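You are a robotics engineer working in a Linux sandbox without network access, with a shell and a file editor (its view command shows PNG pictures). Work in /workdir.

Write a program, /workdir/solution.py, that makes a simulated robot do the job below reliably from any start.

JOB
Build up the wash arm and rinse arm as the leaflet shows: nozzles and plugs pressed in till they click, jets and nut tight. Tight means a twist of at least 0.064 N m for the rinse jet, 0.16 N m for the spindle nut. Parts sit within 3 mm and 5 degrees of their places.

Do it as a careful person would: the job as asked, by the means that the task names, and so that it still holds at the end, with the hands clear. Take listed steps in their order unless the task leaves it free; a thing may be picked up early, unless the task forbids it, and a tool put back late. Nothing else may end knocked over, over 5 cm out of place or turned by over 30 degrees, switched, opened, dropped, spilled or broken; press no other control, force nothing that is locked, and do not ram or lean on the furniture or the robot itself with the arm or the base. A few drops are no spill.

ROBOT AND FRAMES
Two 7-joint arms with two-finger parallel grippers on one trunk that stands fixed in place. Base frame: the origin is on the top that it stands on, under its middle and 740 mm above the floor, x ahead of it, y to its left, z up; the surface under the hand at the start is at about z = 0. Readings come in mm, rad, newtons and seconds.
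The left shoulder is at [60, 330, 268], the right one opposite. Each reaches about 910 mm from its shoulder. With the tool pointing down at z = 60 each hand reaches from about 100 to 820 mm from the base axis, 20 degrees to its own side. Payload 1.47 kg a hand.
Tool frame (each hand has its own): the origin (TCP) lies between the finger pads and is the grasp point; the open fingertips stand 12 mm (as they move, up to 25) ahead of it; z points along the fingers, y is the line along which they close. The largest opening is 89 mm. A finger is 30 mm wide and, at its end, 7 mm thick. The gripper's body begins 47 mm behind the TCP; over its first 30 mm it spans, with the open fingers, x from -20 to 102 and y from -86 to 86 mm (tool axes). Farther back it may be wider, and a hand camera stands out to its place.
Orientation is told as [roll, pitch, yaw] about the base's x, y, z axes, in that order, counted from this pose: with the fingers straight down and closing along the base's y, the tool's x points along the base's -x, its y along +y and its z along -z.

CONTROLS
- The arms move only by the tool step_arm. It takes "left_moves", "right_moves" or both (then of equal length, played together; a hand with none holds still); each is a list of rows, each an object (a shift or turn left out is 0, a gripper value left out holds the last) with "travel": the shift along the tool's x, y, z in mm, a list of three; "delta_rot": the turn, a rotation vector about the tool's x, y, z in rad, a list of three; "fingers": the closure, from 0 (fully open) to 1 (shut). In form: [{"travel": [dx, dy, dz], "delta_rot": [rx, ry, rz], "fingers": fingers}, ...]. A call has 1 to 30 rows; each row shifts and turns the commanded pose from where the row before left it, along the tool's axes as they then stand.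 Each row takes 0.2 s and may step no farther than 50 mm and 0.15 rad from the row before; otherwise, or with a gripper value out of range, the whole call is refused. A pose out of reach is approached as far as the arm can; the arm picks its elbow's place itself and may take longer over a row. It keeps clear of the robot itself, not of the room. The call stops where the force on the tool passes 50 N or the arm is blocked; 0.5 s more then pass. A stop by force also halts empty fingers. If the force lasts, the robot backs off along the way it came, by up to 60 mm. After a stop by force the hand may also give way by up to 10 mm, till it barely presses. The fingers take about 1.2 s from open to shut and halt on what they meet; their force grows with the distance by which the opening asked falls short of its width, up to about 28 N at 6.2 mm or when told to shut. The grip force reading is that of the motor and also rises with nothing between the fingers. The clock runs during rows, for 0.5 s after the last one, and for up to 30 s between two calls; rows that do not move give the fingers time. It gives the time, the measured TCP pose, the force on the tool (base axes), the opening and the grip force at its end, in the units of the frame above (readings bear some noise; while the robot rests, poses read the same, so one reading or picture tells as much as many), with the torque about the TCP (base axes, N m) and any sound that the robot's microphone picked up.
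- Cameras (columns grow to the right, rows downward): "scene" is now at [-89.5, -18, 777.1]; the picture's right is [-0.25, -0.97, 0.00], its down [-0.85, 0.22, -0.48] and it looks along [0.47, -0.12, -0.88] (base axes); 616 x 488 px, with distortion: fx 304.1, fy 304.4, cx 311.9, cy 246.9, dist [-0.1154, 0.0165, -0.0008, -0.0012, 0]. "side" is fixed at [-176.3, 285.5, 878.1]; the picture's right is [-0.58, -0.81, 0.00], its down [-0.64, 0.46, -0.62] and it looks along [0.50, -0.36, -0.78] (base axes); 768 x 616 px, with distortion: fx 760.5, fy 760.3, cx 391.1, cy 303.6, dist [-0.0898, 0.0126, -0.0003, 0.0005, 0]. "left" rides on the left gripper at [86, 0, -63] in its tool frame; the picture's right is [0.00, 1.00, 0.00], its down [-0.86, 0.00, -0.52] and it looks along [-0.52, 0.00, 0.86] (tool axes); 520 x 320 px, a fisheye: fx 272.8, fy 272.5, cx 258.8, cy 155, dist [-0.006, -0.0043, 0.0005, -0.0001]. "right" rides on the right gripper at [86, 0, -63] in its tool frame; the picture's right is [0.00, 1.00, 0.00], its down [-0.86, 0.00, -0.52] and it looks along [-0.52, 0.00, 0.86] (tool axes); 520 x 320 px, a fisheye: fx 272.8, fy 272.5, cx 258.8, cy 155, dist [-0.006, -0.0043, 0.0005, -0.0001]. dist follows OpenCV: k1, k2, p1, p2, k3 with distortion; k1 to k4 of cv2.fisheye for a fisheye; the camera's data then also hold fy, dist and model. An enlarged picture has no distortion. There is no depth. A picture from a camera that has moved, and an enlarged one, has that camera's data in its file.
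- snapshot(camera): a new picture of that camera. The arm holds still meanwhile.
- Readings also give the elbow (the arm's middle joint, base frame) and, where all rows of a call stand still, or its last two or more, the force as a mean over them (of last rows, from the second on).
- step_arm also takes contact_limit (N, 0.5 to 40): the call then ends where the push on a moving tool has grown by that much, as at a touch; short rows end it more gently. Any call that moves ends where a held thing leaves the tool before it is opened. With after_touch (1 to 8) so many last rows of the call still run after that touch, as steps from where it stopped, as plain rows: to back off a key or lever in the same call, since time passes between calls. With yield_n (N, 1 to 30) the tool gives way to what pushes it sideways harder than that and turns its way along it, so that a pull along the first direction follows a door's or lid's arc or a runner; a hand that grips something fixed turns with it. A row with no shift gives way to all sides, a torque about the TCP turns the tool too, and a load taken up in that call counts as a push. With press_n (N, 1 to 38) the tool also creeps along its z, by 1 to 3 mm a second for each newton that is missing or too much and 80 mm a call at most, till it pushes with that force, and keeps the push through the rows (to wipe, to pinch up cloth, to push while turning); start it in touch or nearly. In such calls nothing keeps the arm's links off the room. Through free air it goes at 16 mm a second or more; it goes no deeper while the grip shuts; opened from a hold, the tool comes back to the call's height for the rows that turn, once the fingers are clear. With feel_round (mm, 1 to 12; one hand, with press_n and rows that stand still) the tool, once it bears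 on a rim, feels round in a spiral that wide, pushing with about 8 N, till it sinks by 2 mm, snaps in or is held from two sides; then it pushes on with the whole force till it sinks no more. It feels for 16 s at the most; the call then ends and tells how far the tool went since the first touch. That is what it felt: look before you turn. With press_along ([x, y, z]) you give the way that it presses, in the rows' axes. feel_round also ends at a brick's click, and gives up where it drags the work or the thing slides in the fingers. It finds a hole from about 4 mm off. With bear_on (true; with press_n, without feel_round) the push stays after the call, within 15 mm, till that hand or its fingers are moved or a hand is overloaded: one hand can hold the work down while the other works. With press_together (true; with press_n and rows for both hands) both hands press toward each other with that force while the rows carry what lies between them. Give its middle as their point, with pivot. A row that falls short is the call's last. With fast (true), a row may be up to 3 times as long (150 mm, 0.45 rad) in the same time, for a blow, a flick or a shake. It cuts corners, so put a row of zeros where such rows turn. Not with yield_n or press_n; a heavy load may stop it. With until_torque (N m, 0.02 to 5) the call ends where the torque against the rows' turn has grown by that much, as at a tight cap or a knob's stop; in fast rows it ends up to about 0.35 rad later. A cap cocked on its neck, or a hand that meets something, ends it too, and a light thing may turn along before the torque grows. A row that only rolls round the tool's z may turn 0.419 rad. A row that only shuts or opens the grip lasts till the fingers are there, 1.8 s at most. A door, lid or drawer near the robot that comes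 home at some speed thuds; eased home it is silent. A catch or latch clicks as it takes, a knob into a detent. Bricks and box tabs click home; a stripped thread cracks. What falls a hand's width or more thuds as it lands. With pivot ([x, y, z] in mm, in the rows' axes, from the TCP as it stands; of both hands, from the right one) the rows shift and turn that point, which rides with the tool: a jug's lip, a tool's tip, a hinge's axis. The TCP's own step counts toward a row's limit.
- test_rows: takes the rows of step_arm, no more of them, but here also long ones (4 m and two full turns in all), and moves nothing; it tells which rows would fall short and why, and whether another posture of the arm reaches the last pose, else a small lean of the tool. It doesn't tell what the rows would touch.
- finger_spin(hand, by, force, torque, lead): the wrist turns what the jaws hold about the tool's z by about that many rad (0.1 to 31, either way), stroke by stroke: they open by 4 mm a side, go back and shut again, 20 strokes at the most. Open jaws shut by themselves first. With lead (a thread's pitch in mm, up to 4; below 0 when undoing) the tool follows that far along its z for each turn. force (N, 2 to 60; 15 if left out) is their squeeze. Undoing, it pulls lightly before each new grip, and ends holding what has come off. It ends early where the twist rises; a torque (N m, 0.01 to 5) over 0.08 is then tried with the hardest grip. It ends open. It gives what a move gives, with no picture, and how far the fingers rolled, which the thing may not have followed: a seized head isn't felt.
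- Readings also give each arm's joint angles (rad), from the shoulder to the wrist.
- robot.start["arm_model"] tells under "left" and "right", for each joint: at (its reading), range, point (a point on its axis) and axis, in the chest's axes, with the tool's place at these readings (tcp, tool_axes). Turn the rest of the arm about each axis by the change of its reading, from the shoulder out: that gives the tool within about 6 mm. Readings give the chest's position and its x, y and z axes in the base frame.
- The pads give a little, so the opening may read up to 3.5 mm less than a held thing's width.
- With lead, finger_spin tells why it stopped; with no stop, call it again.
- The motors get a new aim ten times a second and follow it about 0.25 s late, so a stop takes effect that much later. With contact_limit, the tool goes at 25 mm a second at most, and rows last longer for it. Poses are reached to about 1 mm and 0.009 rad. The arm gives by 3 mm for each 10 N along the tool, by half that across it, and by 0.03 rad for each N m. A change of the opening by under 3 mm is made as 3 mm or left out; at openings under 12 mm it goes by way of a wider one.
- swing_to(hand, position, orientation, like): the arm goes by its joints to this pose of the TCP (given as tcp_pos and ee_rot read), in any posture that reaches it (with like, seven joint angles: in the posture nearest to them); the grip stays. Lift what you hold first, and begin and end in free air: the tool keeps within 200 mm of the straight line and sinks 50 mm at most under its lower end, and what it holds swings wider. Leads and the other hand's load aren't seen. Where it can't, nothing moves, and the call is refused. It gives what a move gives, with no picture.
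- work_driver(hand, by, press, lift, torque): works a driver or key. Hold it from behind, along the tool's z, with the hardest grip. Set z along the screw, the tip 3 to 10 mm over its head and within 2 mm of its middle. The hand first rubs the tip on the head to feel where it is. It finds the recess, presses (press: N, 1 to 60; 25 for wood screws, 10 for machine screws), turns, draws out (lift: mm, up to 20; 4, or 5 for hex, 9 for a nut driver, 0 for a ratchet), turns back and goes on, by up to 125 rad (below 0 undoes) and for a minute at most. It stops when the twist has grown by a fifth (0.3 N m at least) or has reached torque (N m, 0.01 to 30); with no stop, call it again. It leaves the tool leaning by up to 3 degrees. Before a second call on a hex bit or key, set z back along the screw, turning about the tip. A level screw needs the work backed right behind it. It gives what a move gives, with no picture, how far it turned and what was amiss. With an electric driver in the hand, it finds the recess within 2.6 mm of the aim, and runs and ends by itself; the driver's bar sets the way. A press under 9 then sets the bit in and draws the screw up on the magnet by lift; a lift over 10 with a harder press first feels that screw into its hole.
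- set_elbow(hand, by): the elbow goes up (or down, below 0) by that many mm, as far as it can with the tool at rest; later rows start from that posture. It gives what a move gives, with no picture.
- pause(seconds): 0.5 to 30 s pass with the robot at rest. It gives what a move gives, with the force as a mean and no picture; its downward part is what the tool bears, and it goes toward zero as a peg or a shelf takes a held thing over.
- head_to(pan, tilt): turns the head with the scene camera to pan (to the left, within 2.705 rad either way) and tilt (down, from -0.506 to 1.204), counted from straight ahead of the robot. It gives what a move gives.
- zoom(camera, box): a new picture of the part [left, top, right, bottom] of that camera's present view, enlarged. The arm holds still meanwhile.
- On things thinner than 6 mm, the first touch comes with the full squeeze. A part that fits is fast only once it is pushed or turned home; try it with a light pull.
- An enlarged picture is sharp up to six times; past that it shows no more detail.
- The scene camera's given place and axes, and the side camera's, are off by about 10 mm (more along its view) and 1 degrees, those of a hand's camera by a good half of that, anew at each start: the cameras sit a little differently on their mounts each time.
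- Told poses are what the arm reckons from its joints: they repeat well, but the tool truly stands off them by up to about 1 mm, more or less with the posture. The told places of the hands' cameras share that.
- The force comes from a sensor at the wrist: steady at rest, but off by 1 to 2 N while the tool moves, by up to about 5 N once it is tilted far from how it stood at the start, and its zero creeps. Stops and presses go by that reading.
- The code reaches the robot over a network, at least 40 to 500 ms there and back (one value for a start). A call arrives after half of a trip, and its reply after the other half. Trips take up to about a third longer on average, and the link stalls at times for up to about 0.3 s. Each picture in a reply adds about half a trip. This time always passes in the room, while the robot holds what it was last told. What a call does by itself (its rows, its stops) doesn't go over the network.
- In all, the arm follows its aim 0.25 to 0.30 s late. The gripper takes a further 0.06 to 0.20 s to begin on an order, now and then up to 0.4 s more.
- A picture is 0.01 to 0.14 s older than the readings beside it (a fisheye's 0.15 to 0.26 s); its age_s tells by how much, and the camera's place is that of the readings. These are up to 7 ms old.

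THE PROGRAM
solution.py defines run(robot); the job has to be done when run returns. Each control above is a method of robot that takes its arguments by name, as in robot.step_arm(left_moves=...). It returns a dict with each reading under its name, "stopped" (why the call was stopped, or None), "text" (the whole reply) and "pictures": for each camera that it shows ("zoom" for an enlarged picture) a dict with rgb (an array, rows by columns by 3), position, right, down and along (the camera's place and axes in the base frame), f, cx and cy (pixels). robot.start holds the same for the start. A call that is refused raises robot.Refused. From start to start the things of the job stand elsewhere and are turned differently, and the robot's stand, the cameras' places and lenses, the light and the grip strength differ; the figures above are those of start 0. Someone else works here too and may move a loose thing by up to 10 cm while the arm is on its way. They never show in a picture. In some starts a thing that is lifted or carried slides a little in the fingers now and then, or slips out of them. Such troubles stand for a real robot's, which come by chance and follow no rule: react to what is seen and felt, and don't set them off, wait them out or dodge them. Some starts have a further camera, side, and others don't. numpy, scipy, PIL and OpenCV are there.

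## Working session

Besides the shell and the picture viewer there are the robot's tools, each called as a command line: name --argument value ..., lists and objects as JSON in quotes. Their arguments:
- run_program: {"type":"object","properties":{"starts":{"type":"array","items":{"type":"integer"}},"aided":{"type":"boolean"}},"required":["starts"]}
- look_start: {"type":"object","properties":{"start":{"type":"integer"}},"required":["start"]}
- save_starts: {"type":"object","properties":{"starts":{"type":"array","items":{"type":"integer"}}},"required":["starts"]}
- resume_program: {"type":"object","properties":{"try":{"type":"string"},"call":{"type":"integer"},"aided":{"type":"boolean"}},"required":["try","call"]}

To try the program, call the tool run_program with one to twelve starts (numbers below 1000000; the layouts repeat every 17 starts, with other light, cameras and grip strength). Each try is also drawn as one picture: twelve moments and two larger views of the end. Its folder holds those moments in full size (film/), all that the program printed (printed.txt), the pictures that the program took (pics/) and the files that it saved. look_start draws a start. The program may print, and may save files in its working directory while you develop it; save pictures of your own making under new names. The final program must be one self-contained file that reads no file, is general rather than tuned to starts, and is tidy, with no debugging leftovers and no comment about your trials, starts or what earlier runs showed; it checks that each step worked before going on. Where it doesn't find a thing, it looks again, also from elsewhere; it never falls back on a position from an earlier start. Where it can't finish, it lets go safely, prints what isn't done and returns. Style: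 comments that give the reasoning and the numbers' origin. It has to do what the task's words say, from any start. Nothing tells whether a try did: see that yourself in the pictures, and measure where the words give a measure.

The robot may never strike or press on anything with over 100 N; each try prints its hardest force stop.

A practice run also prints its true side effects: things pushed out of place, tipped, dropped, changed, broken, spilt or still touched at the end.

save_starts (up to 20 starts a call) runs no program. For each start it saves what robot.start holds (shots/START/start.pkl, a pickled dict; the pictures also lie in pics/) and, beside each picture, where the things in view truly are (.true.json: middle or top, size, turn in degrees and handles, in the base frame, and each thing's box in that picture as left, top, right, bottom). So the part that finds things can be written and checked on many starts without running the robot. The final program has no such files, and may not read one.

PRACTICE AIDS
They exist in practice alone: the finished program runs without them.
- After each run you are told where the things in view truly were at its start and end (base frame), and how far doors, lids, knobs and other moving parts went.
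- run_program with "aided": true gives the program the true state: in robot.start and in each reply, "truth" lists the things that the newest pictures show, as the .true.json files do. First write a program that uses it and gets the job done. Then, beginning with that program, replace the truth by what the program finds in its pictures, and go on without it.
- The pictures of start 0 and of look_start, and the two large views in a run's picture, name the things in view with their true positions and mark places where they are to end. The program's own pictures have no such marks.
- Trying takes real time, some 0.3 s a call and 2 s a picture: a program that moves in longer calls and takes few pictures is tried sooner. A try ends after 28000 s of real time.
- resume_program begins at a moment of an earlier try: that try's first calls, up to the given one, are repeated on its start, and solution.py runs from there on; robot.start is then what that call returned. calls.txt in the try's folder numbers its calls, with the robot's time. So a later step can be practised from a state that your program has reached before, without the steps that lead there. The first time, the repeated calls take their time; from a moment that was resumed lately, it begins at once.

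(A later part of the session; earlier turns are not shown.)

```bash
cd /workdir && cat src/40_motion.py
```

```text
# ---------------------------------------------------------------- planning moves

NO_BALLS = np.zeros((0, 4))
FIRST_MOVING, FIRST_ELBOW, FIRST_WRIST, FIRST_TOOL = 4, 11, 20, len(ARM_BALLS)     # places in the list of an arm's balls
JOINT_WEIGHT = np.array([1.0, 1.2, 0.8, 1.0, 0.6, 0.6, 0.3])
EASY_POSTURE = np.array([0.3, -0.1, 0.0, 2.0, 0.0, 1.3, 0.0])       # elbow up, hand down in front
# The hand high up ahead of its own shoulder. The first of these hides least from the head, the last needs least room.
PARKING = np.array([[q, -0.25, 0.05 - q, 1.75, 0.0, 1.55, 0.0] for q in (0.55, 0.3, 0.1, -0.1, -0.3)])


class Space:
    """The room that one arm has while the other stands still.

    The whole arm keeps clear of the `room` and the `work`, and stays above all loose parts. Near the parts (`close`)
    the hand itself is left out of that, as its true shape is checked against them."""

    def __init__(self, hand, tool_balls, room, work, other_balls, leeway=0.0):
        self.hand, self.tool_balls, self.room, self.work, self.leeway = hand, tool_balls, room, work, leeway
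        self.other, self.other_radii = other_balls

    def margins(self, centres, radii):
        """How far each ball is from the nearest thing, less the margin that it is given."""
        least = centres[..., 2] - CLUTTER_TOP - 6
        for solid in self.room + self.work:
            least = np.minimum(least, solid.distance(centres) - 14)
        return least - radii

    def clearance(self, q, close=False):
        centres, radii = arm_balls(self.hand, q, self.tool_balls)
        moving = slice(FIRST_MOVING, FIRST_TOOL if close else None)
        c, r = centres[..., moving, :], radii[moving]
        least = np.minimum(self.margins(c, r).min(-1), self.between(c, r, self.other, self.other_radii) - 15)
        for solid in self.room:     # the arm picks its elbow's place itself, so elbow and forearm get more room
            least = np.minimum(least, (solid.distance(centres[..., FIRST_ELBOW:FIRST_WRIST + 4, :])
                                       - radii[FIRST_ELBOW:FIRST_WRIST + 4]).min(-1) - 25)
        if close:       # the hand may come near the other hand, but not near the other arm
            least = np.minimum(least, self.between(centres[..., FIRST_TOOL:, :], radii[FIRST_TOOL:],
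                                                   self.other[:FIRST_TOOL], self.other_radii[:FIRST_TOOL]) - 12)
        own = self.between(centres[..., FIRST_WRIST:, :], radii[FIRST_WRIST:], centres[..., :FIRST_ELBOW, :], radii[:FIRST_ELBOW])
        folded = self.between(centres[..., FIRST_TOOL:, :], radii[FIRST_TOOL:],
                              centres[..., FIRST_ELBOW:FIRST_WRIST + 1, :], radii[FIRST_ELBOW:FIRST_WRIST + 1])
        # The robot's own guard holds the tool up to 22 mm off the column under its shoulder, and 17 mm off the other one.
        near, far = (self.between(centres[..., FIRST_TOOL:, :], radii[FIRST_TOOL:], c[..., :FIRST_MOVING + 1, :], r[:FIRST_MOVING + 1])
                     for c, r in ((centres, radii), (self.other, self.other_radii)))
        return np.minimum.reduce([least, own - 10, folded - 10, np.minimum(near - 24, far - 20) + self.leeway])

    @staticmethod
    def between(a, a_radii, b, b_radii):
        squares = (a * a).sum(-1)[..., :, None] + (b * b).sum(-1)[..., None, :] - 2 * a @ np.swapaxes(b, -1, -2)
        return (np.sqrt(np.maximum(squares, 0)) - a_radii[:, None] - b_radii).min((-1, -2))

    def above(self, pose):
        """The pose, raised till the tool is in free air. Beside a wall it has to draw away from that as well."""
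        rises, away = np.arange(40, 230, 10)[:, None] * UP, level(nearest(self.room, pose.p).outward(pose.p))
        for shifts in (rises + aside * away for aside in (0, 20, 40)):
            free = self.margins(pose(self.tool_balls[:, :3]) + shifts[:, None], self.tool_balls[:, 3]).min(-1) > 4
            if free.any():
                return pose + shifts[free.argmax()]
        return pose + rises[-1]

    def costs(self, q, near):
        """How poor postures are: far from `near`, awkward, cramped, near a joint's end or near a singularity."""
        room = self.clearance(q, close=True)
        agility = np.linalg.svd(jacobian(self.hand, q), compute_uv=False)[..., -1]
        return (0.3 * norm((q - near) * JOINT_WEIGHT) + 0.6 * norm(((q - EASY_POSTURE) * JOINT_WEIGHT)[..., :6])
                + np.where(room > -3, np.maximum(25 - room, 0) / 15, np.inf)
                + 4 * np.maximum(0.45 - joint_room(q), 0) + 25 * np.maximum(0.09 - agility, 0))

    def line(self, q, poses, close=True):
        """The posture after straight moves through the poses, or None where the arm can't make them."""
        floor = min(-5.0 if close else 0.0, float(self.clearance(q, close)) - 0.5)
        for pose in poses:
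            path = follow(self.hand, q, pose)
            if path is None or self.clearance(path, close).min() < floor:
                return None
            q = path[-1]
        return q

    def entry(self, poses, near):
        """A posture in free air at poses[0] from which straight moves lead through the rest, and its cost."""
        q = postures(self.hand, poses[-1])
        q = q[(np.abs(q[:, 0]) < 2.6) & (np.abs(q[:, 2]) < 2.4) & (q[:, 3] > 0.55)]
        costs, tried = self.costs(q, near) if len(q) else [], []
        for i in np.argsort(costs):
            if costs[i] == np.inf or len(tried) == 5:
                break
            if all(np.abs(q[i] - other).max() > 0.2 for other in tried):
                start = self.line(q[i], poses[-2::-1])
                if start is not None and self.clearance(start) > 2.5 and self.line(start, poses[1:]) is not None:
                    return start, costs[i]
                tried.append(q[i])
        return None, np.inf

    def free(self, a, b, floor):
        steps = 2 + int(np.abs((b - a) * JOINT_WEIGHT).sum() / 0.035)
        return self.clearance(np.linspace(a, b, steps)).min() >= floor

    def path(self, start, goal, rng):
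        """Postures to swing through, each leg straight in the joints (two trees grown at random till they meet)."""
        floor = min(0.0, float(self.clearance(start)) - 2)
        if self.free(start, goal, floor):
            return [goal]
        trees = [([start], [-1]), ([goal], [-1])]
        for count in range(1500):
            grown, met = trees[count % 2], trees[1 - count % 2]
            spread = 0.25 + min(count, 300) / 300
            wish = np.clip(start + rng.random() * (goal - start) + rng.normal(size=7) * spread, JOINT_LOW + 0.15, JOINT_HIGH - 0.15)
            i = int(norm((np.array(grown[0]) - wish) * JOINT_WEIGHT).argmin())
            step = wish - grown[0][i]
            new = grown[0][i] + step * min(1, rng.uniform(0.15, 0.8) / norm(step * JOINT_WEIGHT))
            if self.clearance(new) < max(floor, -3) or not self.free(grown[0][i], new, floor):
                continue
            grown[0].append(new)
            grown[1].append(i)
            j = int(norm((np.array(met[0]) - new) * JOINT_WEIGHT).argmin())
            if self.free(new, met[0][j], floor):
                legs = self.branch(grown, len(grown[0]) - 1)[::-1] + self.branch(met, j)
                return self.shortened(legs[::-1] if count % 2 else legs, floor)
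        return None

    def detour(self, start, legs):
        """The length of the tool's track through some postures, with what it runs high up counted twice."""
        q = np.concatenate([np.linspace(a, b, 12) for a, b in zip([start, *legs], legs)])
        track = chain(self.hand, q)[1][:, 7]
        return norm(np.diff(track, axis=0)) @ (1 + ramp(track[1:, 2], 200, 350))

    @staticmethod
    def branch(tree, i):
        nodes = []
        while i >= 0:
            nodes.append(tree[0][i])
            i = tree[1][i]
        return nodes

    def shortened(self, legs, floor):
        kept, i = [], 0
        while i < len(legs) - 1:
            i = next(j for j in range(len(legs) - 1, i, -1) if j == i + 1 or self.free(legs[i], legs[j], floor))
            kept.append(legs[i])
        return kept


# ---------------------------------------------------------------- the robot

STILL = {"travel": [0, 0, 0]}
ROLL_STEP = 0.25    # rad a row


def rows_between(start, goal, step):
    """The rows of a straight move, each of at most `step` mm, and turning in proportion."""
    twist = turn_of(start.R.T @ goal.R)
    count = 1 + int(max(norm(goal.p - start.p), 320 * norm(twist)) / step)
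    return [{"travel": (turn(twist * k / count).T @ start.local(goal.p) / count).tolist(), "delta_rot": (twist / count).tolist()}
            for k in range(count)]


class Rig:
    """The robot's controls in the base frame, with every move checked against the room first."""

    def __init__(self, robot):
        self.robot, self.state = robot, robot.start
        self.room, self.work = list(MAST), []               # what the arms keep clear of: the fixed and the built
        self.load = {hand: NO_BALLS for hand in HANDS}      # balls round what a hand carries, in its tool frame
        self.axes = {hand: self.pose(hand).R for hand in HANDS}     # as commanded; the measured ones lag by up to 0.01 rad
        self.leeway = 0.0       # how much nearer to the columns a hand may try to go; at worst the guard holds it back
        self.rng = np.random.default_rng(0)
        self.heard = ""

    def call(self, control, **arguments):
        """A stop at a force or twist that was asked for is an outcome; any other stop is trouble."""
        try:
            reply = getattr(self.robot, control)(**arguments)
        except self.robot.Refused as refusal:
            raise NoWay(f"{control} was refused: {refusal}") from refusal
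        if "left_tcp_pos" in reply:
            self.state = reply
        for hand in HANDS:
            for row in arguments.get(hand + "_moves", ()):
                self.axes[hand] = self.axes[hand] @ turn(row.get("delta_rot", [0, 0, 0]))
            if reply.get("stopped") or arguments.get("hand") == hand:
                self.axes[hand] = self.pose(hand).R
        self.heard += "".join(line for line in reply["text"].splitlines() if line.startswith("heard"))
        stopped = reply.get("stopped") or ""
        if "left the tool" in stopped:
            raise Dropped(stopped)
        if stopped and "as was asked" not in stopped and not {"torque", "lead", "until_torque", "feel_round"} & set(arguments):
            raise Trouble(stopped)
        return reply

    def pose(self, hand):
        return Pose(self.state[hand + "_tcp_pos"], Rotation.from_euler("xyz", self.state[hand + "_ee_rot"]).as_matrix() @ TOOL_DOWN)

    def joints(self, hand):
        return np.array(self.state[hand + "_joint angles"], float)

    def opening(self, hand):
        return self.state[hand + "_gripper_width"]

    def force(self, hand):
        return np.array(self.state.get(hand + "_mean force", self.state[hand + "_contact_force"]), float)

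    def tool_balls(self, hand):
        return np.concatenate([hand_balls(self.opening(hand)), self.load[hand]])

    def space(self, hand, tool_balls=None, alone=False):
        """With `alone`, the other arm is taken to be parked."""
        other = OTHER[hand]
        balls = arm_balls(other, self.parking(other) if alone else self.joints(other), self.tool_balls(other))
        return Space(hand, self.tool_balls(hand) if tool_balls is None else tool_balls, self.room, self.work, balls, self.leeway)

    def play(self, hand, rows, **options):
        """Gives whether the rows ended at a touch."""
        return any(self.call("step_arm", **{hand + "_moves": rows[first:first + 30]}, **options)["stopped"]
                   for first in range(0, len(rows), 30))

    def rows(self, hand, poses, step):
        """The rows of straight moves through some poses."""
        lag = Pose([0, 0, 0], self.pose(hand).R.T @ self.axes[hand])
        way = [pose * lag for pose in (self.pose(hand), *poses)]
        return [row for a, b in zip(way, way[1:]) for row in rows_between(a, b, step)]

    def move(self, hand, poses, step, **options):
        if self.space(hand).line(self.joints(hand), poses) is None:
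            raise NoWay(f"the {hand} arm has no room for a straight move")
        return self.play(hand, self.rows(hand, poses, step), **options)

    def shift(self, hand, by, step=45.0, **options):
        return self.play(hand, self.rows(hand, [self.pose(hand) + by], step), **options)

    def nudge(self, changes):
        """For each hand, changes the force on the tool by a first vector and shifts it by a second. A pushed arm also
        gives sideways and tilts, which jams a peg, so that is made up for. A rest follows, so that the forces read true."""
        moves = {}
        for hand, (force, shift) in changes.items():
            J, axes = jacobian(hand, self.joints(hand)), self.axes[hand]
            give = J / JOINT_SPRINGS @ J[:3].T @ force
            travel = axes.T @ (shift - 1000 * give[:3]) - TOOL_GIVE @ axes.T @ force
            moves[hand + "_moves"] = [{"travel": (travel / 2).tolist(), "delta_rot": (-axes.T @ give[3:] / 2).tolist()}] * 2 + [STILL] * 2
        self.call("step_arm", **moves)

    def roll_room(self, hand, angle):
        """The rows that roll the tool clockwise by an angle, or by as much of it as the arm has room for."""
        space, q, tool, rows = self.space(hand), self.joints(hand), self.pose(hand), []
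        while len(rows) * ROLL_STEP < angle:
            q = space.line(q, [tool * Pose([0, 0, 0], about_z((len(rows) + 1) * ROLL_STEP))])
            if q is None:
                break
            rows.append({"delta_rot": [0, 0, ROLL_STEP]})
        return rows

    def settle(self, hand, goal):
        """Along each of the base's axes the tool sticks, and then slips by a millimetre or 0.009 rad. The readings
        show where that leaves it, so it is nudged along those axes where another such step brings it nearer."""
        for _ in range(4):
            now = self.pose(hand)
            shift, twist = goal.p - now.p, turn_of(goal.R @ now.R.T)
            shift, twist = shift * (np.abs(shift) > [0.6, 0.6, 0.8]), twist * (np.abs(twist) > 0.008)
            if not shift.any() and not twist.any():
                break
            self.play(hand, self.rows(hand, [Pose(now.p + shift, turn(twist) @ now.R)], 12) + [STILL])

    def feel(self, hand, way, length, wary=(), step=4.0, limit=3.0):
        """Goes along a direction till the tool touches something, and gives whether it did. Within 3 mm of the
        distances `wary` it creeps by 1 mm a row, as a stop takes effect a quarter of a second late."""
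        steps = []
        while sum(steps) < length - 0.01:
            gone = sum(steps)
            steps.append(min(max(min([at - 3 - gone for at in wary if gone < at + 3] + [step]), 1), length - gone))
        way = self.axes[hand].T @ way
        return self.play(hand, [{"travel": (way * step).tolist()} for step in steps], contact_limit=limit)

    def rest(self, hand, rows=2, **options):
        return self.play(hand, [STILL] * rows, **options)

    def fingers(self, hand, opening):
        if abs(opening - self.opening(hand)) > 1:
            self.play(hand, [{"fingers": float(np.clip(1 - opening / FULL_OPENING, 0, 1))}])

    def swing(self, hand, goal):
        """Goes through free air to a posture. A part is carried along the shortest and lowest of several paths."""
        for _ in range(3):
            space, start = self.space(hand), self.joints(hand)
            paths = list(takewhile(bool, (space.path(start, goal, self.rng) for _ in range(8 if len(self.load[hand]) else 1))))
            if not paths:
                break
            try:
                for leg in min(paths, key=lambda legs: space.detour(start, legs)):
                    self.swing_leg(hand, leg)
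                return
            except NoWay:
                continue
        raise NoWay(f"the {hand} arm finds no path")

    def swing_leg(self, hand, goal, longest=0.7):
        """swing_to takes a short leg straight in the joints, as it was checked; on a long one it may pick a way of
        its own or refuse. So legs are cut up, and more finely where one is refused."""
        start = self.joints(hand)
        count = int(np.ceil(np.abs((goal - start) * [1, 1, 1, 1, 1, 1, 0.5]).max() / longest - 0.01))
        for q in np.linspace(start, goal, count + 1)[1:]:
            pose = tool_pose(hand, q)
            try:
                self.call("swing_to", hand=hand, position=pose.p.tolist(), like=q.tolist(),
                          orientation=Rotation.from_matrix(pose.R @ TOOL_DOWN).as_euler("xyz").tolist())
            except NoWay:
                if longest < 0.2:
                    raise
                return self.swing_leg(hand, goal, longest / 2)

    def go(self, hand, *poses, step=45.0):
        """Goes through free air to the first pose, in a posture from which straight moves lead through the others.
        It goes straight, or up, across and down, where that is safe and leaves the arm about as well placed as a swing would."""
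        space, now = self.space(hand), self.joints(hand)
        start, cost = space.entry(poses, now)
        ends = [self.pose(hand), poses[0]]
        top = max(pose.p[2] for pose in ends)
        for way in [ends[1:]] + [[*(pose + UP * (z - pose.p[2]) for pose in ends), ends[1]] for z in (top, top + 90)]:
            first = space.line(now, way, close=False)
            last = None if first is None else space.line(first, poses[1:])
            if last is not None and space.costs(last, now) < cost + 0.6:
                self.play(hand, self.rows(hand, way, step))
                return
        if start is None:
            raise NoWay(f"the {hand} arm has no posture for this")
        self.swing(hand, start)

    def rise(self, hand):
        """Goes up into free air, or as far toward it as the arm can."""
        space, now = self.space(hand), self.pose(hand)
        if space.margins(now(space.tool_balls[:, :3]), space.tool_balls[:, 3]).min() < 0:
            way = space.above(now).p - now.p
            for share in np.arange(1, 0, -8 / norm(way)):
                if space.line(self.joints(hand), [now + share * way]) is not None:
                    self.shift(hand, share * way, 25)
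                    return

    def parking(self, hand):
        """The posture that an arm has once it is parked."""
        now = self.joints(hand)
        postures = PARKING + np.eye(7)[6] * np.clip(now[6], -2.5, 2.5)
        space = Space(hand, self.tool_balls(hand), self.room, self.work, (SHOULDER[OTHER[hand]][None], np.zeros(1)))
        best = postures[np.minimum(space.clearance(postures), 1).argmax()]
        return now if np.abs(now - best).max() < 0.1 else best

    def park(self, hand):
        """Takes an arm out of the other's way and out of the head's view."""
        if (self.parking(hand) != self.joints(hand)).any():
            self.swing(hand, self.parking(hand))
```

```bash
cd /workdir && cat src/50_vision.py
```

```text
# ---------------------------------------------------------------- pictures

class Camera:
    """A camera's lens, and what calibration adds: its true seat on the mount and the colour of its white."""

    def __init__(self, name, data):
        self.name, self.size = name, data["rgb"].shape[1::-1]
        self.matrix = np.array([[data["f"], 0, data["cx"]], [0, data["fy"], data["cy"]], [0, 0, 1]])
        self.distortion, self.fisheye = np.array(data["dist"], float), data["model"] == "fisheye"
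        self.mount, self.white = Pose([0, 0, 0]), np.ones(3)

    def pixels(self, points):
        """Where points, given in the camera's frame, fall in its plain (distorted) view."""
        project = cv2.fisheye.projectPoints if self.fisheye else cv2.projectPoints
        return project(points.reshape(-1, 1, 3), np.zeros(3), np.zeros(3), self.matrix, self.distortion)[0].reshape(-1, 2)


def told_pose(data):
    u, _, vt = np.linalg.svd(np.stack([data["right"], data["down"], data["along"]], 1))
    return Pose(data["position"], u @ vt)


class Picture:
    """A picture without distortion. `hidden` marks the pixels that the robot itself covers."""

    def __init__(self, rgb, pose, f, centre):
        self.rgb, self.pose, self.f, self.centre = rgb, pose, f, np.array(centre, float)
        self.hidden = np.zeros(rgb.shape[:2], np.uint8)

    def project(self, points):
        c = self.pose.local(points)
        return self.f * c[..., :2] / np.maximum(c[..., 2:], 1.0) + self.centre

    def rays(self, uv):
        return np.concatenate([(uv - self.centre) / self.f, np.ones(np.shape(uv)[:-1] + (1,))], -1) @ self.pose.R.T

    def hit(self, uv, z):
        """Where the lines of sight meet the level z."""
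        rays = self.rays(np.asarray(uv, float))
        return self.pose.p + rays * (z - self.pose.p[2]) / rays[..., 2:]

    def scale(self, point):
        """Pixels per mm at a point."""
        return self.f / max(self.pose.local(point)[2], 1.0)

    @staticmethod
    def sample(image, uv, outside=0):
        uv = uv.astype(np.float32)
        return cv2.remap(image, uv[..., 0], uv[..., 1], cv2.INTER_LINEAR, borderValue=outside)

    def cover(self, bodies, margin):
        """`hidden`, and with it the pixels of convex bodies (each a set of points), widened by so many pixels."""
        mask = self.hidden.copy()
        for points in bodies:
            points = points[self.pose.local(points)[:, 2] > 8]
            if len(points) > 2:
                hull = cv2.convexHull(self.project(points).clip(-8000, 8000).astype(np.int32))
                cv2.fillConvexPoly(mask, hull, 255)
                cv2.polylines(mask, [hull], True, 255, 1 + 2 * int(margin))
        return mask

    def shows(self, uv, mask):
        return self.sample(mask, uv[None], 255)[0] == 0 if len(uv) else np.zeros(0, bool)


def overhead(pictures, low, high, scale):
    """Joins pictures taken from one place into one that looks straight down from there, so that things on the
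    table have the same size all over it: `scale` pixels per mm, between the corners low and high."""
    eye = pictures[0].pose.p
    whole = Picture(np.zeros((int((high[0] - low[0]) * scale), int((high[1] - low[1]) * scale), 3), np.float32),
                    Pose(eye, [[0, -1, 0], [-1, 0, 0], [0, 0, -1]]), eye[2] * scale,
                    [(high[1] - eye[1]) * scale, (high[0] - eye[0]) * scale])
    table = whole.hit(np.moveaxis(np.indices(whole.hidden.shape)[::-1], 0, -1), 0.0)
    best = np.zeros(whole.hidden.shape)
    for picture in pictures:
        uv = picture.project(table)
        depth = np.minimum(uv, np.array(picture.hidden.shape[::-1]) - 1 - uv).min(-1)
        chosen = (depth > best) & (picture.sample(picture.hidden, uv) == 0)
        whole.rgb[chosen], best[chosen] = picture.sample(picture.rgb, uv)[chosen], depth[chosen]
    whole.hidden[best == 0] = 255
    return whole


def find_rectangle(picture, signal, size, z, middle, span, yaws):
    """The pose of the level rectangle, within `span` of a place, that holds most of a signal and has least of it round."""
    step, best = 2.0, (-np.inf, None)
    along = np.arange(-span - max(size) / 2 - 20, span + max(size) / 2 + 20, step)
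    grid = np.stack(np.meshgrid(along, along, [0], indexing="ij"), -1)[:, :, 0]
    inner, outer = [tuple(2 * int((s + extra) / step / 2) + 1 for s in size[::-1]) for extra in (0, 30)]
    for yaw in yaws:
        frame = Pose([middle[0], middle[1], z], about_z(yaw))
        uv = picture.project(frame(grid))
        value = (signal(picture.sample(picture.rgb, uv)) - 0.5) * (picture.sample(picture.hidden, uv, 255) == 0)
        score = 2 * cv2.boxFilter(value, -1, inner, normalize=False) - cv2.boxFilter(value, -1, outer, normalize=False)
        score[np.abs(grid).max(-1) > span] = -np.inf
        if score.max() > best[0]:
            best = score.max(), Pose(frame(grid.reshape(-1, 3)[score.argmax()]), frame.R)
    return best[1]


# ---------------------------------------------------------------- fitting outlines

def outline(picture, feature, pose, spacing):
    """Points on a feature's outline, `spacing` pixels apart, and their outward normals in the picture."""
    hulls = []
    for body in feature.bodies + feature.front:
        points = pose(body)
        uv = picture.project(points)
        order = cv2.convexHull(uv.astype(np.float32), returnPoints=False).ravel()
        sides = uv[np.r_[order[1:], order[0]]] - uv[order]
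        hulls.append((points[order], uv[order], unit(sides[:, ::-1] * [1, -1]), norm(sides)))
    found, normals = [], []
    for i, (corners, _, outward, lengths) in enumerate(hulls[:len(feature.bodies)]):
        ends = np.cumsum(lengths)
        along = np.arange(spacing / 2, min(ends[-1], 8000), spacing)
        k = np.searchsorted(ends, along)
        points = corners[k] + (1 - (ends[k] - along) / lengths[k])[:, None] * (corners[(k + 1) % len(corners)] - corners[k])
        uv, free = picture.project(points), np.ones(len(k), bool)
        for _, other, other_outward, _ in hulls[:i] + hulls[i + 1:]:
            free &= (uv @ other_outward.T - (other * other_outward).sum(1)).max(1) > 1.5
        found.append(points[free])
        normals.append(outward[k][free])
    return np.concatenate(found), np.concatenate(normals)


def both_sides(profiles):
    """The means over the three pixels before and the three after each place along profiles."""
    sums = np.cumsum(profiles, 1) / 3
    return sums[:, 4:-6] - sums[:, 1:-9], sums[:, 8:-2] - sums[:, 5:-5]


def find_edges(picture, signal, uv, normals, reach):
    """Looks along each normal, `reach` pixels either way, for the sharpest step: shadows and mirror images on the
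    table are blurred. A step that leaves the signal's colour is preferred, but glare can wash any colour out.
    The edge is put at the middle of the change, as blur doesn't shift that. Gives the places and the steps."""
    along = np.arange(-reach - 5, reach + 6)
    colours = picture.sample(picture.rgb, uv[:, None] + along[:, None] * normals[:, None])
    inner, outer = both_sides(np.sqrt(colours))
    drop = np.sqrt(norm(inner - outer) / 5)
    if signal:
        inner, outer = both_sides(signal(colours))
        drop = drop * (0.8 + 0.6 * (inner - outer))
    best = (drop * (1 - 0.3 * (along[5:-5] / reach) ** 2)).argmax(1)
    rows, near = np.arange(len(uv))[:, None], best[:, None] + np.arange(2, 9)
    change = ((colours[rows, near + 1] - colours[rows, near - 1]) ** 2).sum(-1) ** 1.5 + 1e-6
    return uv + ((change * along[near]).sum(1) / change.sum(1))[:, None] * normals, drop[rows[:, 0], best]


class Edges:
    """Edges found in a picture for points of a model. Each edge and the camera span a plane that its point has to lie in."""

    def __init__(self, picture, mask, pose, features, reach, floor):
        self.eye, scale = picture.pose.p, picture.scale(pose.p)
        points, planes, drops = [np.zeros((0, 3))], [np.zeros((0, 3))], [np.zeros(0)]
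        end_on = unit(self.eye - pose.p) @ pose.z
        for feature in features:
            if feature.facing not in (None, np.sign(end_on) * (abs(end_on) > 0.2)):
                continue
            found, normals = outline(picture, feature, pose, max(feature.spacing * scale, 2.5))
            uv = picture.project(found)
            shown = picture.shows(uv + 4 * normals, mask) & picture.shows(uv - 4 * normals, mask) & (found[:, 2] > floor)
            if shown.any():
                uv, drop = find_edges(picture, feature.signal, uv[shown], normals[shown], max(2, int(reach * scale)))
                points.append(pose.local(found[shown]))
                planes.append(unit(np.cross(picture.rays(uv), picture.rays(uv + normals[shown, ::-1] * [-1, 1]))))
                drops.append(drop)
        self.points, self.planes = np.concatenate(points), np.concatenate(planes)
        self.weights = ramp(np.concatenate(drops), 0.25, 0.5)

    def misses(self, pose):
        return ((pose(self.points) - self.eye) * self.planes).sum(1)


def stiffness(shift, twist, axes=np.eye(3)):
    """How firmly a pose is known, from its likely errors along (mm) and about (rad) three axes."""
    spread = np.r_[np.broadcast_to(shift, 3), np.broadcast_to(twist, 3)]
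    both = np.kron(np.eye(2), axes)
    return both @ np.diag(spread ** -2.0) @ both.T


def upright(shift, twist):
    """The firmness of a thing that stands at a known height, and can only slide and turn."""
    return stiffness([shift, shift, 0.01], [0.001, 0.001, twist])


def fit(views, features, start, firmness, reaches=(5, 2.5, 1.2, 0.8), floor=-np.inf):
    """Moves a model from `start` till its outlines lie on the edges in the views (pairs of picture and mask).
    What lies under the level `floor` is hidden. Gives the pose, the share of the outline that has an edge on it, and the edges."""
    pose = start
    for reach in reaches:
        edges = [Edges(picture, mask, pose, features, reach, floor) for picture, mask in views]
        planes, weights = np.concatenate([e.planes for e in edges]), np.concatenate([e.weights for e in edges])
        if len(weights) < 8:
            return start, 0.0, edges
        noise = max(0.15, reach / 4)
        for _ in range(4):
            misses = np.concatenate([e.misses(pose) for e in edges])
            slopes = np.c_[planes, np.cross(np.concatenate([e.points for e in edges]) @ pose.R.T, planes)]
            # Neighbouring edges err together, so that about six of them tell as much as a single one would.
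            weighted = slopes.T * weights / (noise ** 2 + misses ** 2) / 6
            off = np.r_[pose.p - start.p, turn_of(pose.R @ start.R.T)]
            step = -np.linalg.solve(weighted @ slopes + firmness, weighted @ misses + firmness @ off)
            pose = Pose(pose.p + step[:3], turn(step[3:]) @ pose.R)
    misses = np.concatenate([e.misses(pose) for e in edges])
    return pose, float(np.mean(weights / (1 + (misses / (0.3 + 0.3 * reaches[-1])) ** 4))), edges


def fit_widely(views, features, start, firmness, reaches, floor=-np.inf):
    """Like `fit`, without the edges. Shiny steel has false edges near the true ones, so where the fit is poor
    it is begun again from poses that are drawn as widely as the firmness allows."""
    pose, share, _ = fit(views, features, start, firmness, reaches, floor)
    if share < 0.6:
        draws = np.random.default_rng(0).multivariate_normal(np.zeros(6), 2 * np.linalg.inv(firmness), 50)
        fits = [fit(views, features, Pose(start.p + d[:3], turn(d[3:]) @ start.R), firmness, reaches, floor) for d in draws]
        best = max(fits, key=lambda entry: entry[1])
        if best[1] > max(0.55, share + 0.1):
            return best[:2]
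    return pose, share


def fit_any_way(views, kind, starts, floor):
    """The best pose for a spray arm that may lie on any side and lean on anything, and how much speaks for it.
    The starts are tried at eight rolls, and the best outcomes are then varied at random, three times over."""
    rng, eye = np.random.default_rng(0), views[0][0].pose.p

    def tried(start):
        # Edges that are found count for it and those that aren't against it, so that the holes tell top from bottom.
        pose, share, edges = fit(views, kind.edges, start, stiffness(10, [0.3, 0.1, 0.1], start.R), (6, 4, 2.5, 1.5))
        points = pose(kind.points)
        sunk, afloat = (floor(points) - points[:, 2]).max() - 2, points[:, 2].min() - 25
        return pose, (share - 0.35) * sum(len(e.points) for e in edges) - 3 * max(sunk, afloat, 0)

    def varied(pose):       # what a picture leaves most open: the ends' distances, the place along the bar, the roll
        ends = pose([[-kind.radius, 0, 0], [kind.radius, 0, 0]])
        ends += rng.normal(0, 15, (2, 1)) * unit(eye - ends)
        axes = shortest_turn(pose.x, ends[1] - ends[0]) @ pose.R
        roll = rng.normal(0, 0.3) + rng.choice([0, 0, 0, -0.5, 0.5, 1]) * np.pi
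        return Pose(ends.mean(0) + axes @ rng.normal(0, [8, 4, 4]), axes @ turn([roll, 0, 0]))

    found = [tried(start * Pose([0, 0, 0], turn([k * np.pi / 4, 0, 0]))) for start in starts for k in range(8)]
    for keep in (12, 6, 2):
        found.sort(key=lambda entry: -entry[1])
        found += [tried(varied(pose)) for pose, _ in found[:keep] for _ in range(72 // keep)]
    return max(found, key=lambda entry: entry[1])


# ---------------------------------------------------------------- recognising parts

def peaks(score, least, apart):
    """The pixels where a score is highest within a distance, the highest first."""
    rows, columns = np.nonzero((score > least) & (score == ndimage.maximum_filter(score, 1 + 2 * int(apart * 0.7))))
    kept = []
    for k in np.argsort(-score[rows, columns]):
        uv = np.array([columns[k], rows[k]], float)
        if all(norm(uv - other) > apart for other in kept):
            kept.append(uv)
    return kept


def blobs(flat, kind):
    """Lines of sight to the patches of a kind's colour and size in an overhead picture."""
    radius = min(kind.width / 2, 25) * flat.f / (flat.pose.p[2] - 20)
    reach = int(radius * 1.5) + 1
    distance = np.hypot(*np.mgrid[-reach:reach + 1, -reach:reach + 1]) / radius
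    inside = ramp(distance, 1.05, 0.8) * (distance > 0.9 * kind.bore / kind.width)
    around = (distance > 1.15) & (distance < 1.5)
    template = (inside / inside.sum() - 0.6 * around / around.sum()).astype(np.float32)
    rgb = flat.rgb
    if kind.colour is black:        # against its own background, as the table is dark in places and glares in others
        background = cv2.medianBlur(rgb.max(-1).clip(0, 255).astype(np.uint8), 4 * int(radius) + 1)
        rgb = rgb * (105 / np.clip(background, 60, 150).astype(np.float32))[..., None]
    score = cv2.filter2D(kind.colour(rgb) * (flat.hidden == 0), -1, template, borderType=cv2.BORDER_CONSTANT)
    return peaks(score, 0.36, 1.3 * radius)


def search_outline(flat, kind, z, yaws):
    """The likeliest level poses of a steel part, whose origin lies at about the height z, by matching the
    directions of its edges all over an overhead picture. Directions are doubled, so that the sign doesn't count."""
    shade = np.sqrt(flat.rgb)
    field = ((cv2.Sobel(shade, -1, 1, 0) + 1j * cv2.Sobel(shade, -1, 0, 1)) ** 2).sum(-1)
    field *= ramp(np.sqrt(np.abs(field)), 1, 5) / (np.abs(field) + 1e-6) * (cv2.dilate(flat.hidden, np.ones((5, 5))) == 0)
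    size = [fft.next_fast_len(n + 120) for n in field.shape]
    spectrum = fft.fft2(ndimage.gaussian_filter(field, 1.0).astype(np.complex64), size)
    face, found = kind.bodies[0][:, 2].max(), []
    for yaw in yaws:
        template, pose = np.zeros(size, np.complex64), Pose(flat.hit([0, 0], z + face), about_z(yaw))
        for feature in kind.features[:2]:
            points, normals = outline(flat, Feature(body * [1, 1, 0] for body in feature.bodies), pose, 1.0)
            u, v = flat.project(points).round().astype(int).T
            template[v, u] = (normals @ [1, 1j]) ** 2
        score = fft.ifft2(spectrum * fft.fft2(template).conj()).real[:field.shape[0], :field.shape[1]]
        found += [(score[int(v), int(u)] / np.abs(template).sum(), Pose(flat.hit([u, v], z + face) - face * UP, pose.R))
                  for u, v in peaks(score, score.max() / 2, 40)[:3]]
    kept = []
    for _, pose in sorted(found, key=lambda entry: -entry[0]):
        if sum(norm(pose.p - other.p) < 40 for other in kept) < (2 if kind in ARMS else 5):
            kept.append(pose)
    return kept[:10]


def rest_on(kind, axes, place, floor):
    """The pose in which a part with these axes touches the level `floor`."""
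    return Pose([place[0], place[1], floor - (kind.points @ axes[2]).min()], axes)


def tilted(*tilts):
    return [about_z(k * np.pi / 6) @ about_y(np.radians(tilt)) for tilt in tilts for k in range(12)]


def attitudes(kind):
    """The ways in which a part may lie. One with a stem lies on the side of its head, but the bush tips on to
    its stem, by atan(9 / 22), and a jet may also rest on its spout, by atan(5 / 4.5)."""
    upright = [about_z(k * np.pi / 9) for k in range(3 if kind is NUT else 1)]
    if len(kind.bodies) == 1:
        return upright + [about_z(k * np.pi / 4) @ about_y(np.pi / 2) for k in range(4 if kind is SPACER else 0)]
    return upright + [about_y(np.pi) @ axes for axes in upright] + tilted(*{BUSH: [68], JET: [90, 138]}.get(kind, [90]))


def coloured(picture, mask, part):
    """How far a part's outline is filled with its colour: 0.7 or more for a real one, little for a fit to stray edges."""
    uv = picture.project(np.concatenate([0.7 * body + 0.3 * body.mean(0) for body in part.bodies()]))
    uv = uv[picture.shows(uv, mask)]
    return part.kind.colour(picture.sample(picture.rgb, uv[None])).mean() if len(uv) else 0.0


def recognise(views, kind, sight, floors):
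    """The best fit of a kind of part on a line of sight (a picture and a pixel). It is first tried in each way that it
    can rest on one of the levels `floors`. It is then let free, as it may lean on something."""
    def refit(part, height, tilt, reaches):
        spin = 0.25 if kind is NUT or abs(part.pose.z[2]) < 0.9 else tilt
        in_socket = SOCKET_FLOOR in floors and part.pose.z[2] > 0.99 and abs(part.pose.p[2] - kind.middle - SOCKET_FLOOR) < 1.5
        return Part(kind, *fit(views, kind.features, part.pose, stiffness([4, 4, height], [tilt, tilt, spin]), reaches,
                               RACK_TOP if in_socket else -np.inf)[:2], close)

    def best(parts, count=1):
        return sorted(parts, key=lambda part: -part.share)[:count]

    def rested(ways, offsets=(0,)):
        for axes in ways:
            for floor in floors:
                if floor != SOCKET_FLOOR or (axes[2, 2] > 0.99 and kind in (NOZZLE, PLUG, JET)):
                    middle = sight[0].hit(sight[1], rest_on(kind, axes, np.zeros(2), floor)(kind.bulk * UP)[2])
                    for offset in offsets:
                        yield refit(Part(kind, Pose(middle - kind.bulk * axes[:, 2] + offset, axes)), 0.05, 0.002,
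                                    (0.25 * kind.width, 0.13 * kind.width, 1.5))

    close = len(views) > 1
    resting = list(rested(attitudes(kind)))
    if kind.colour is black and best(resting)[0].share < 0.65:      # its shadow may have drawn the line of sight aside
        resting += rested(attitudes(kind), [0.22 * kind.width * toward(k * np.pi / 3) for k in range(6)])
    # The arm's own reckoning is off by up to 1 mm, so the height is not held quite fast.
    fine = (1.5, 1, 0.8, 0.8) if close else (2, 1.5, 1.5)
    part = best(refit(part, 0.12, 0.002, fine) for part in best(resting, 3))[0]
    if part.share > (0.9 if close else 0.7):
        return part
    starts = best(resting, 4)
    if close and part.share < 0.75:
        starts += best(rested(tilted(30, 60, 120, 150)), 5)
    leaning = best(refit(part, 3 if close else 1, 0.2, (5, 4, 3) + fine) for part in starts)[0]
    return leaning if leaning.share > part.share + 0.25 * (1.05 - part.share) else part
```

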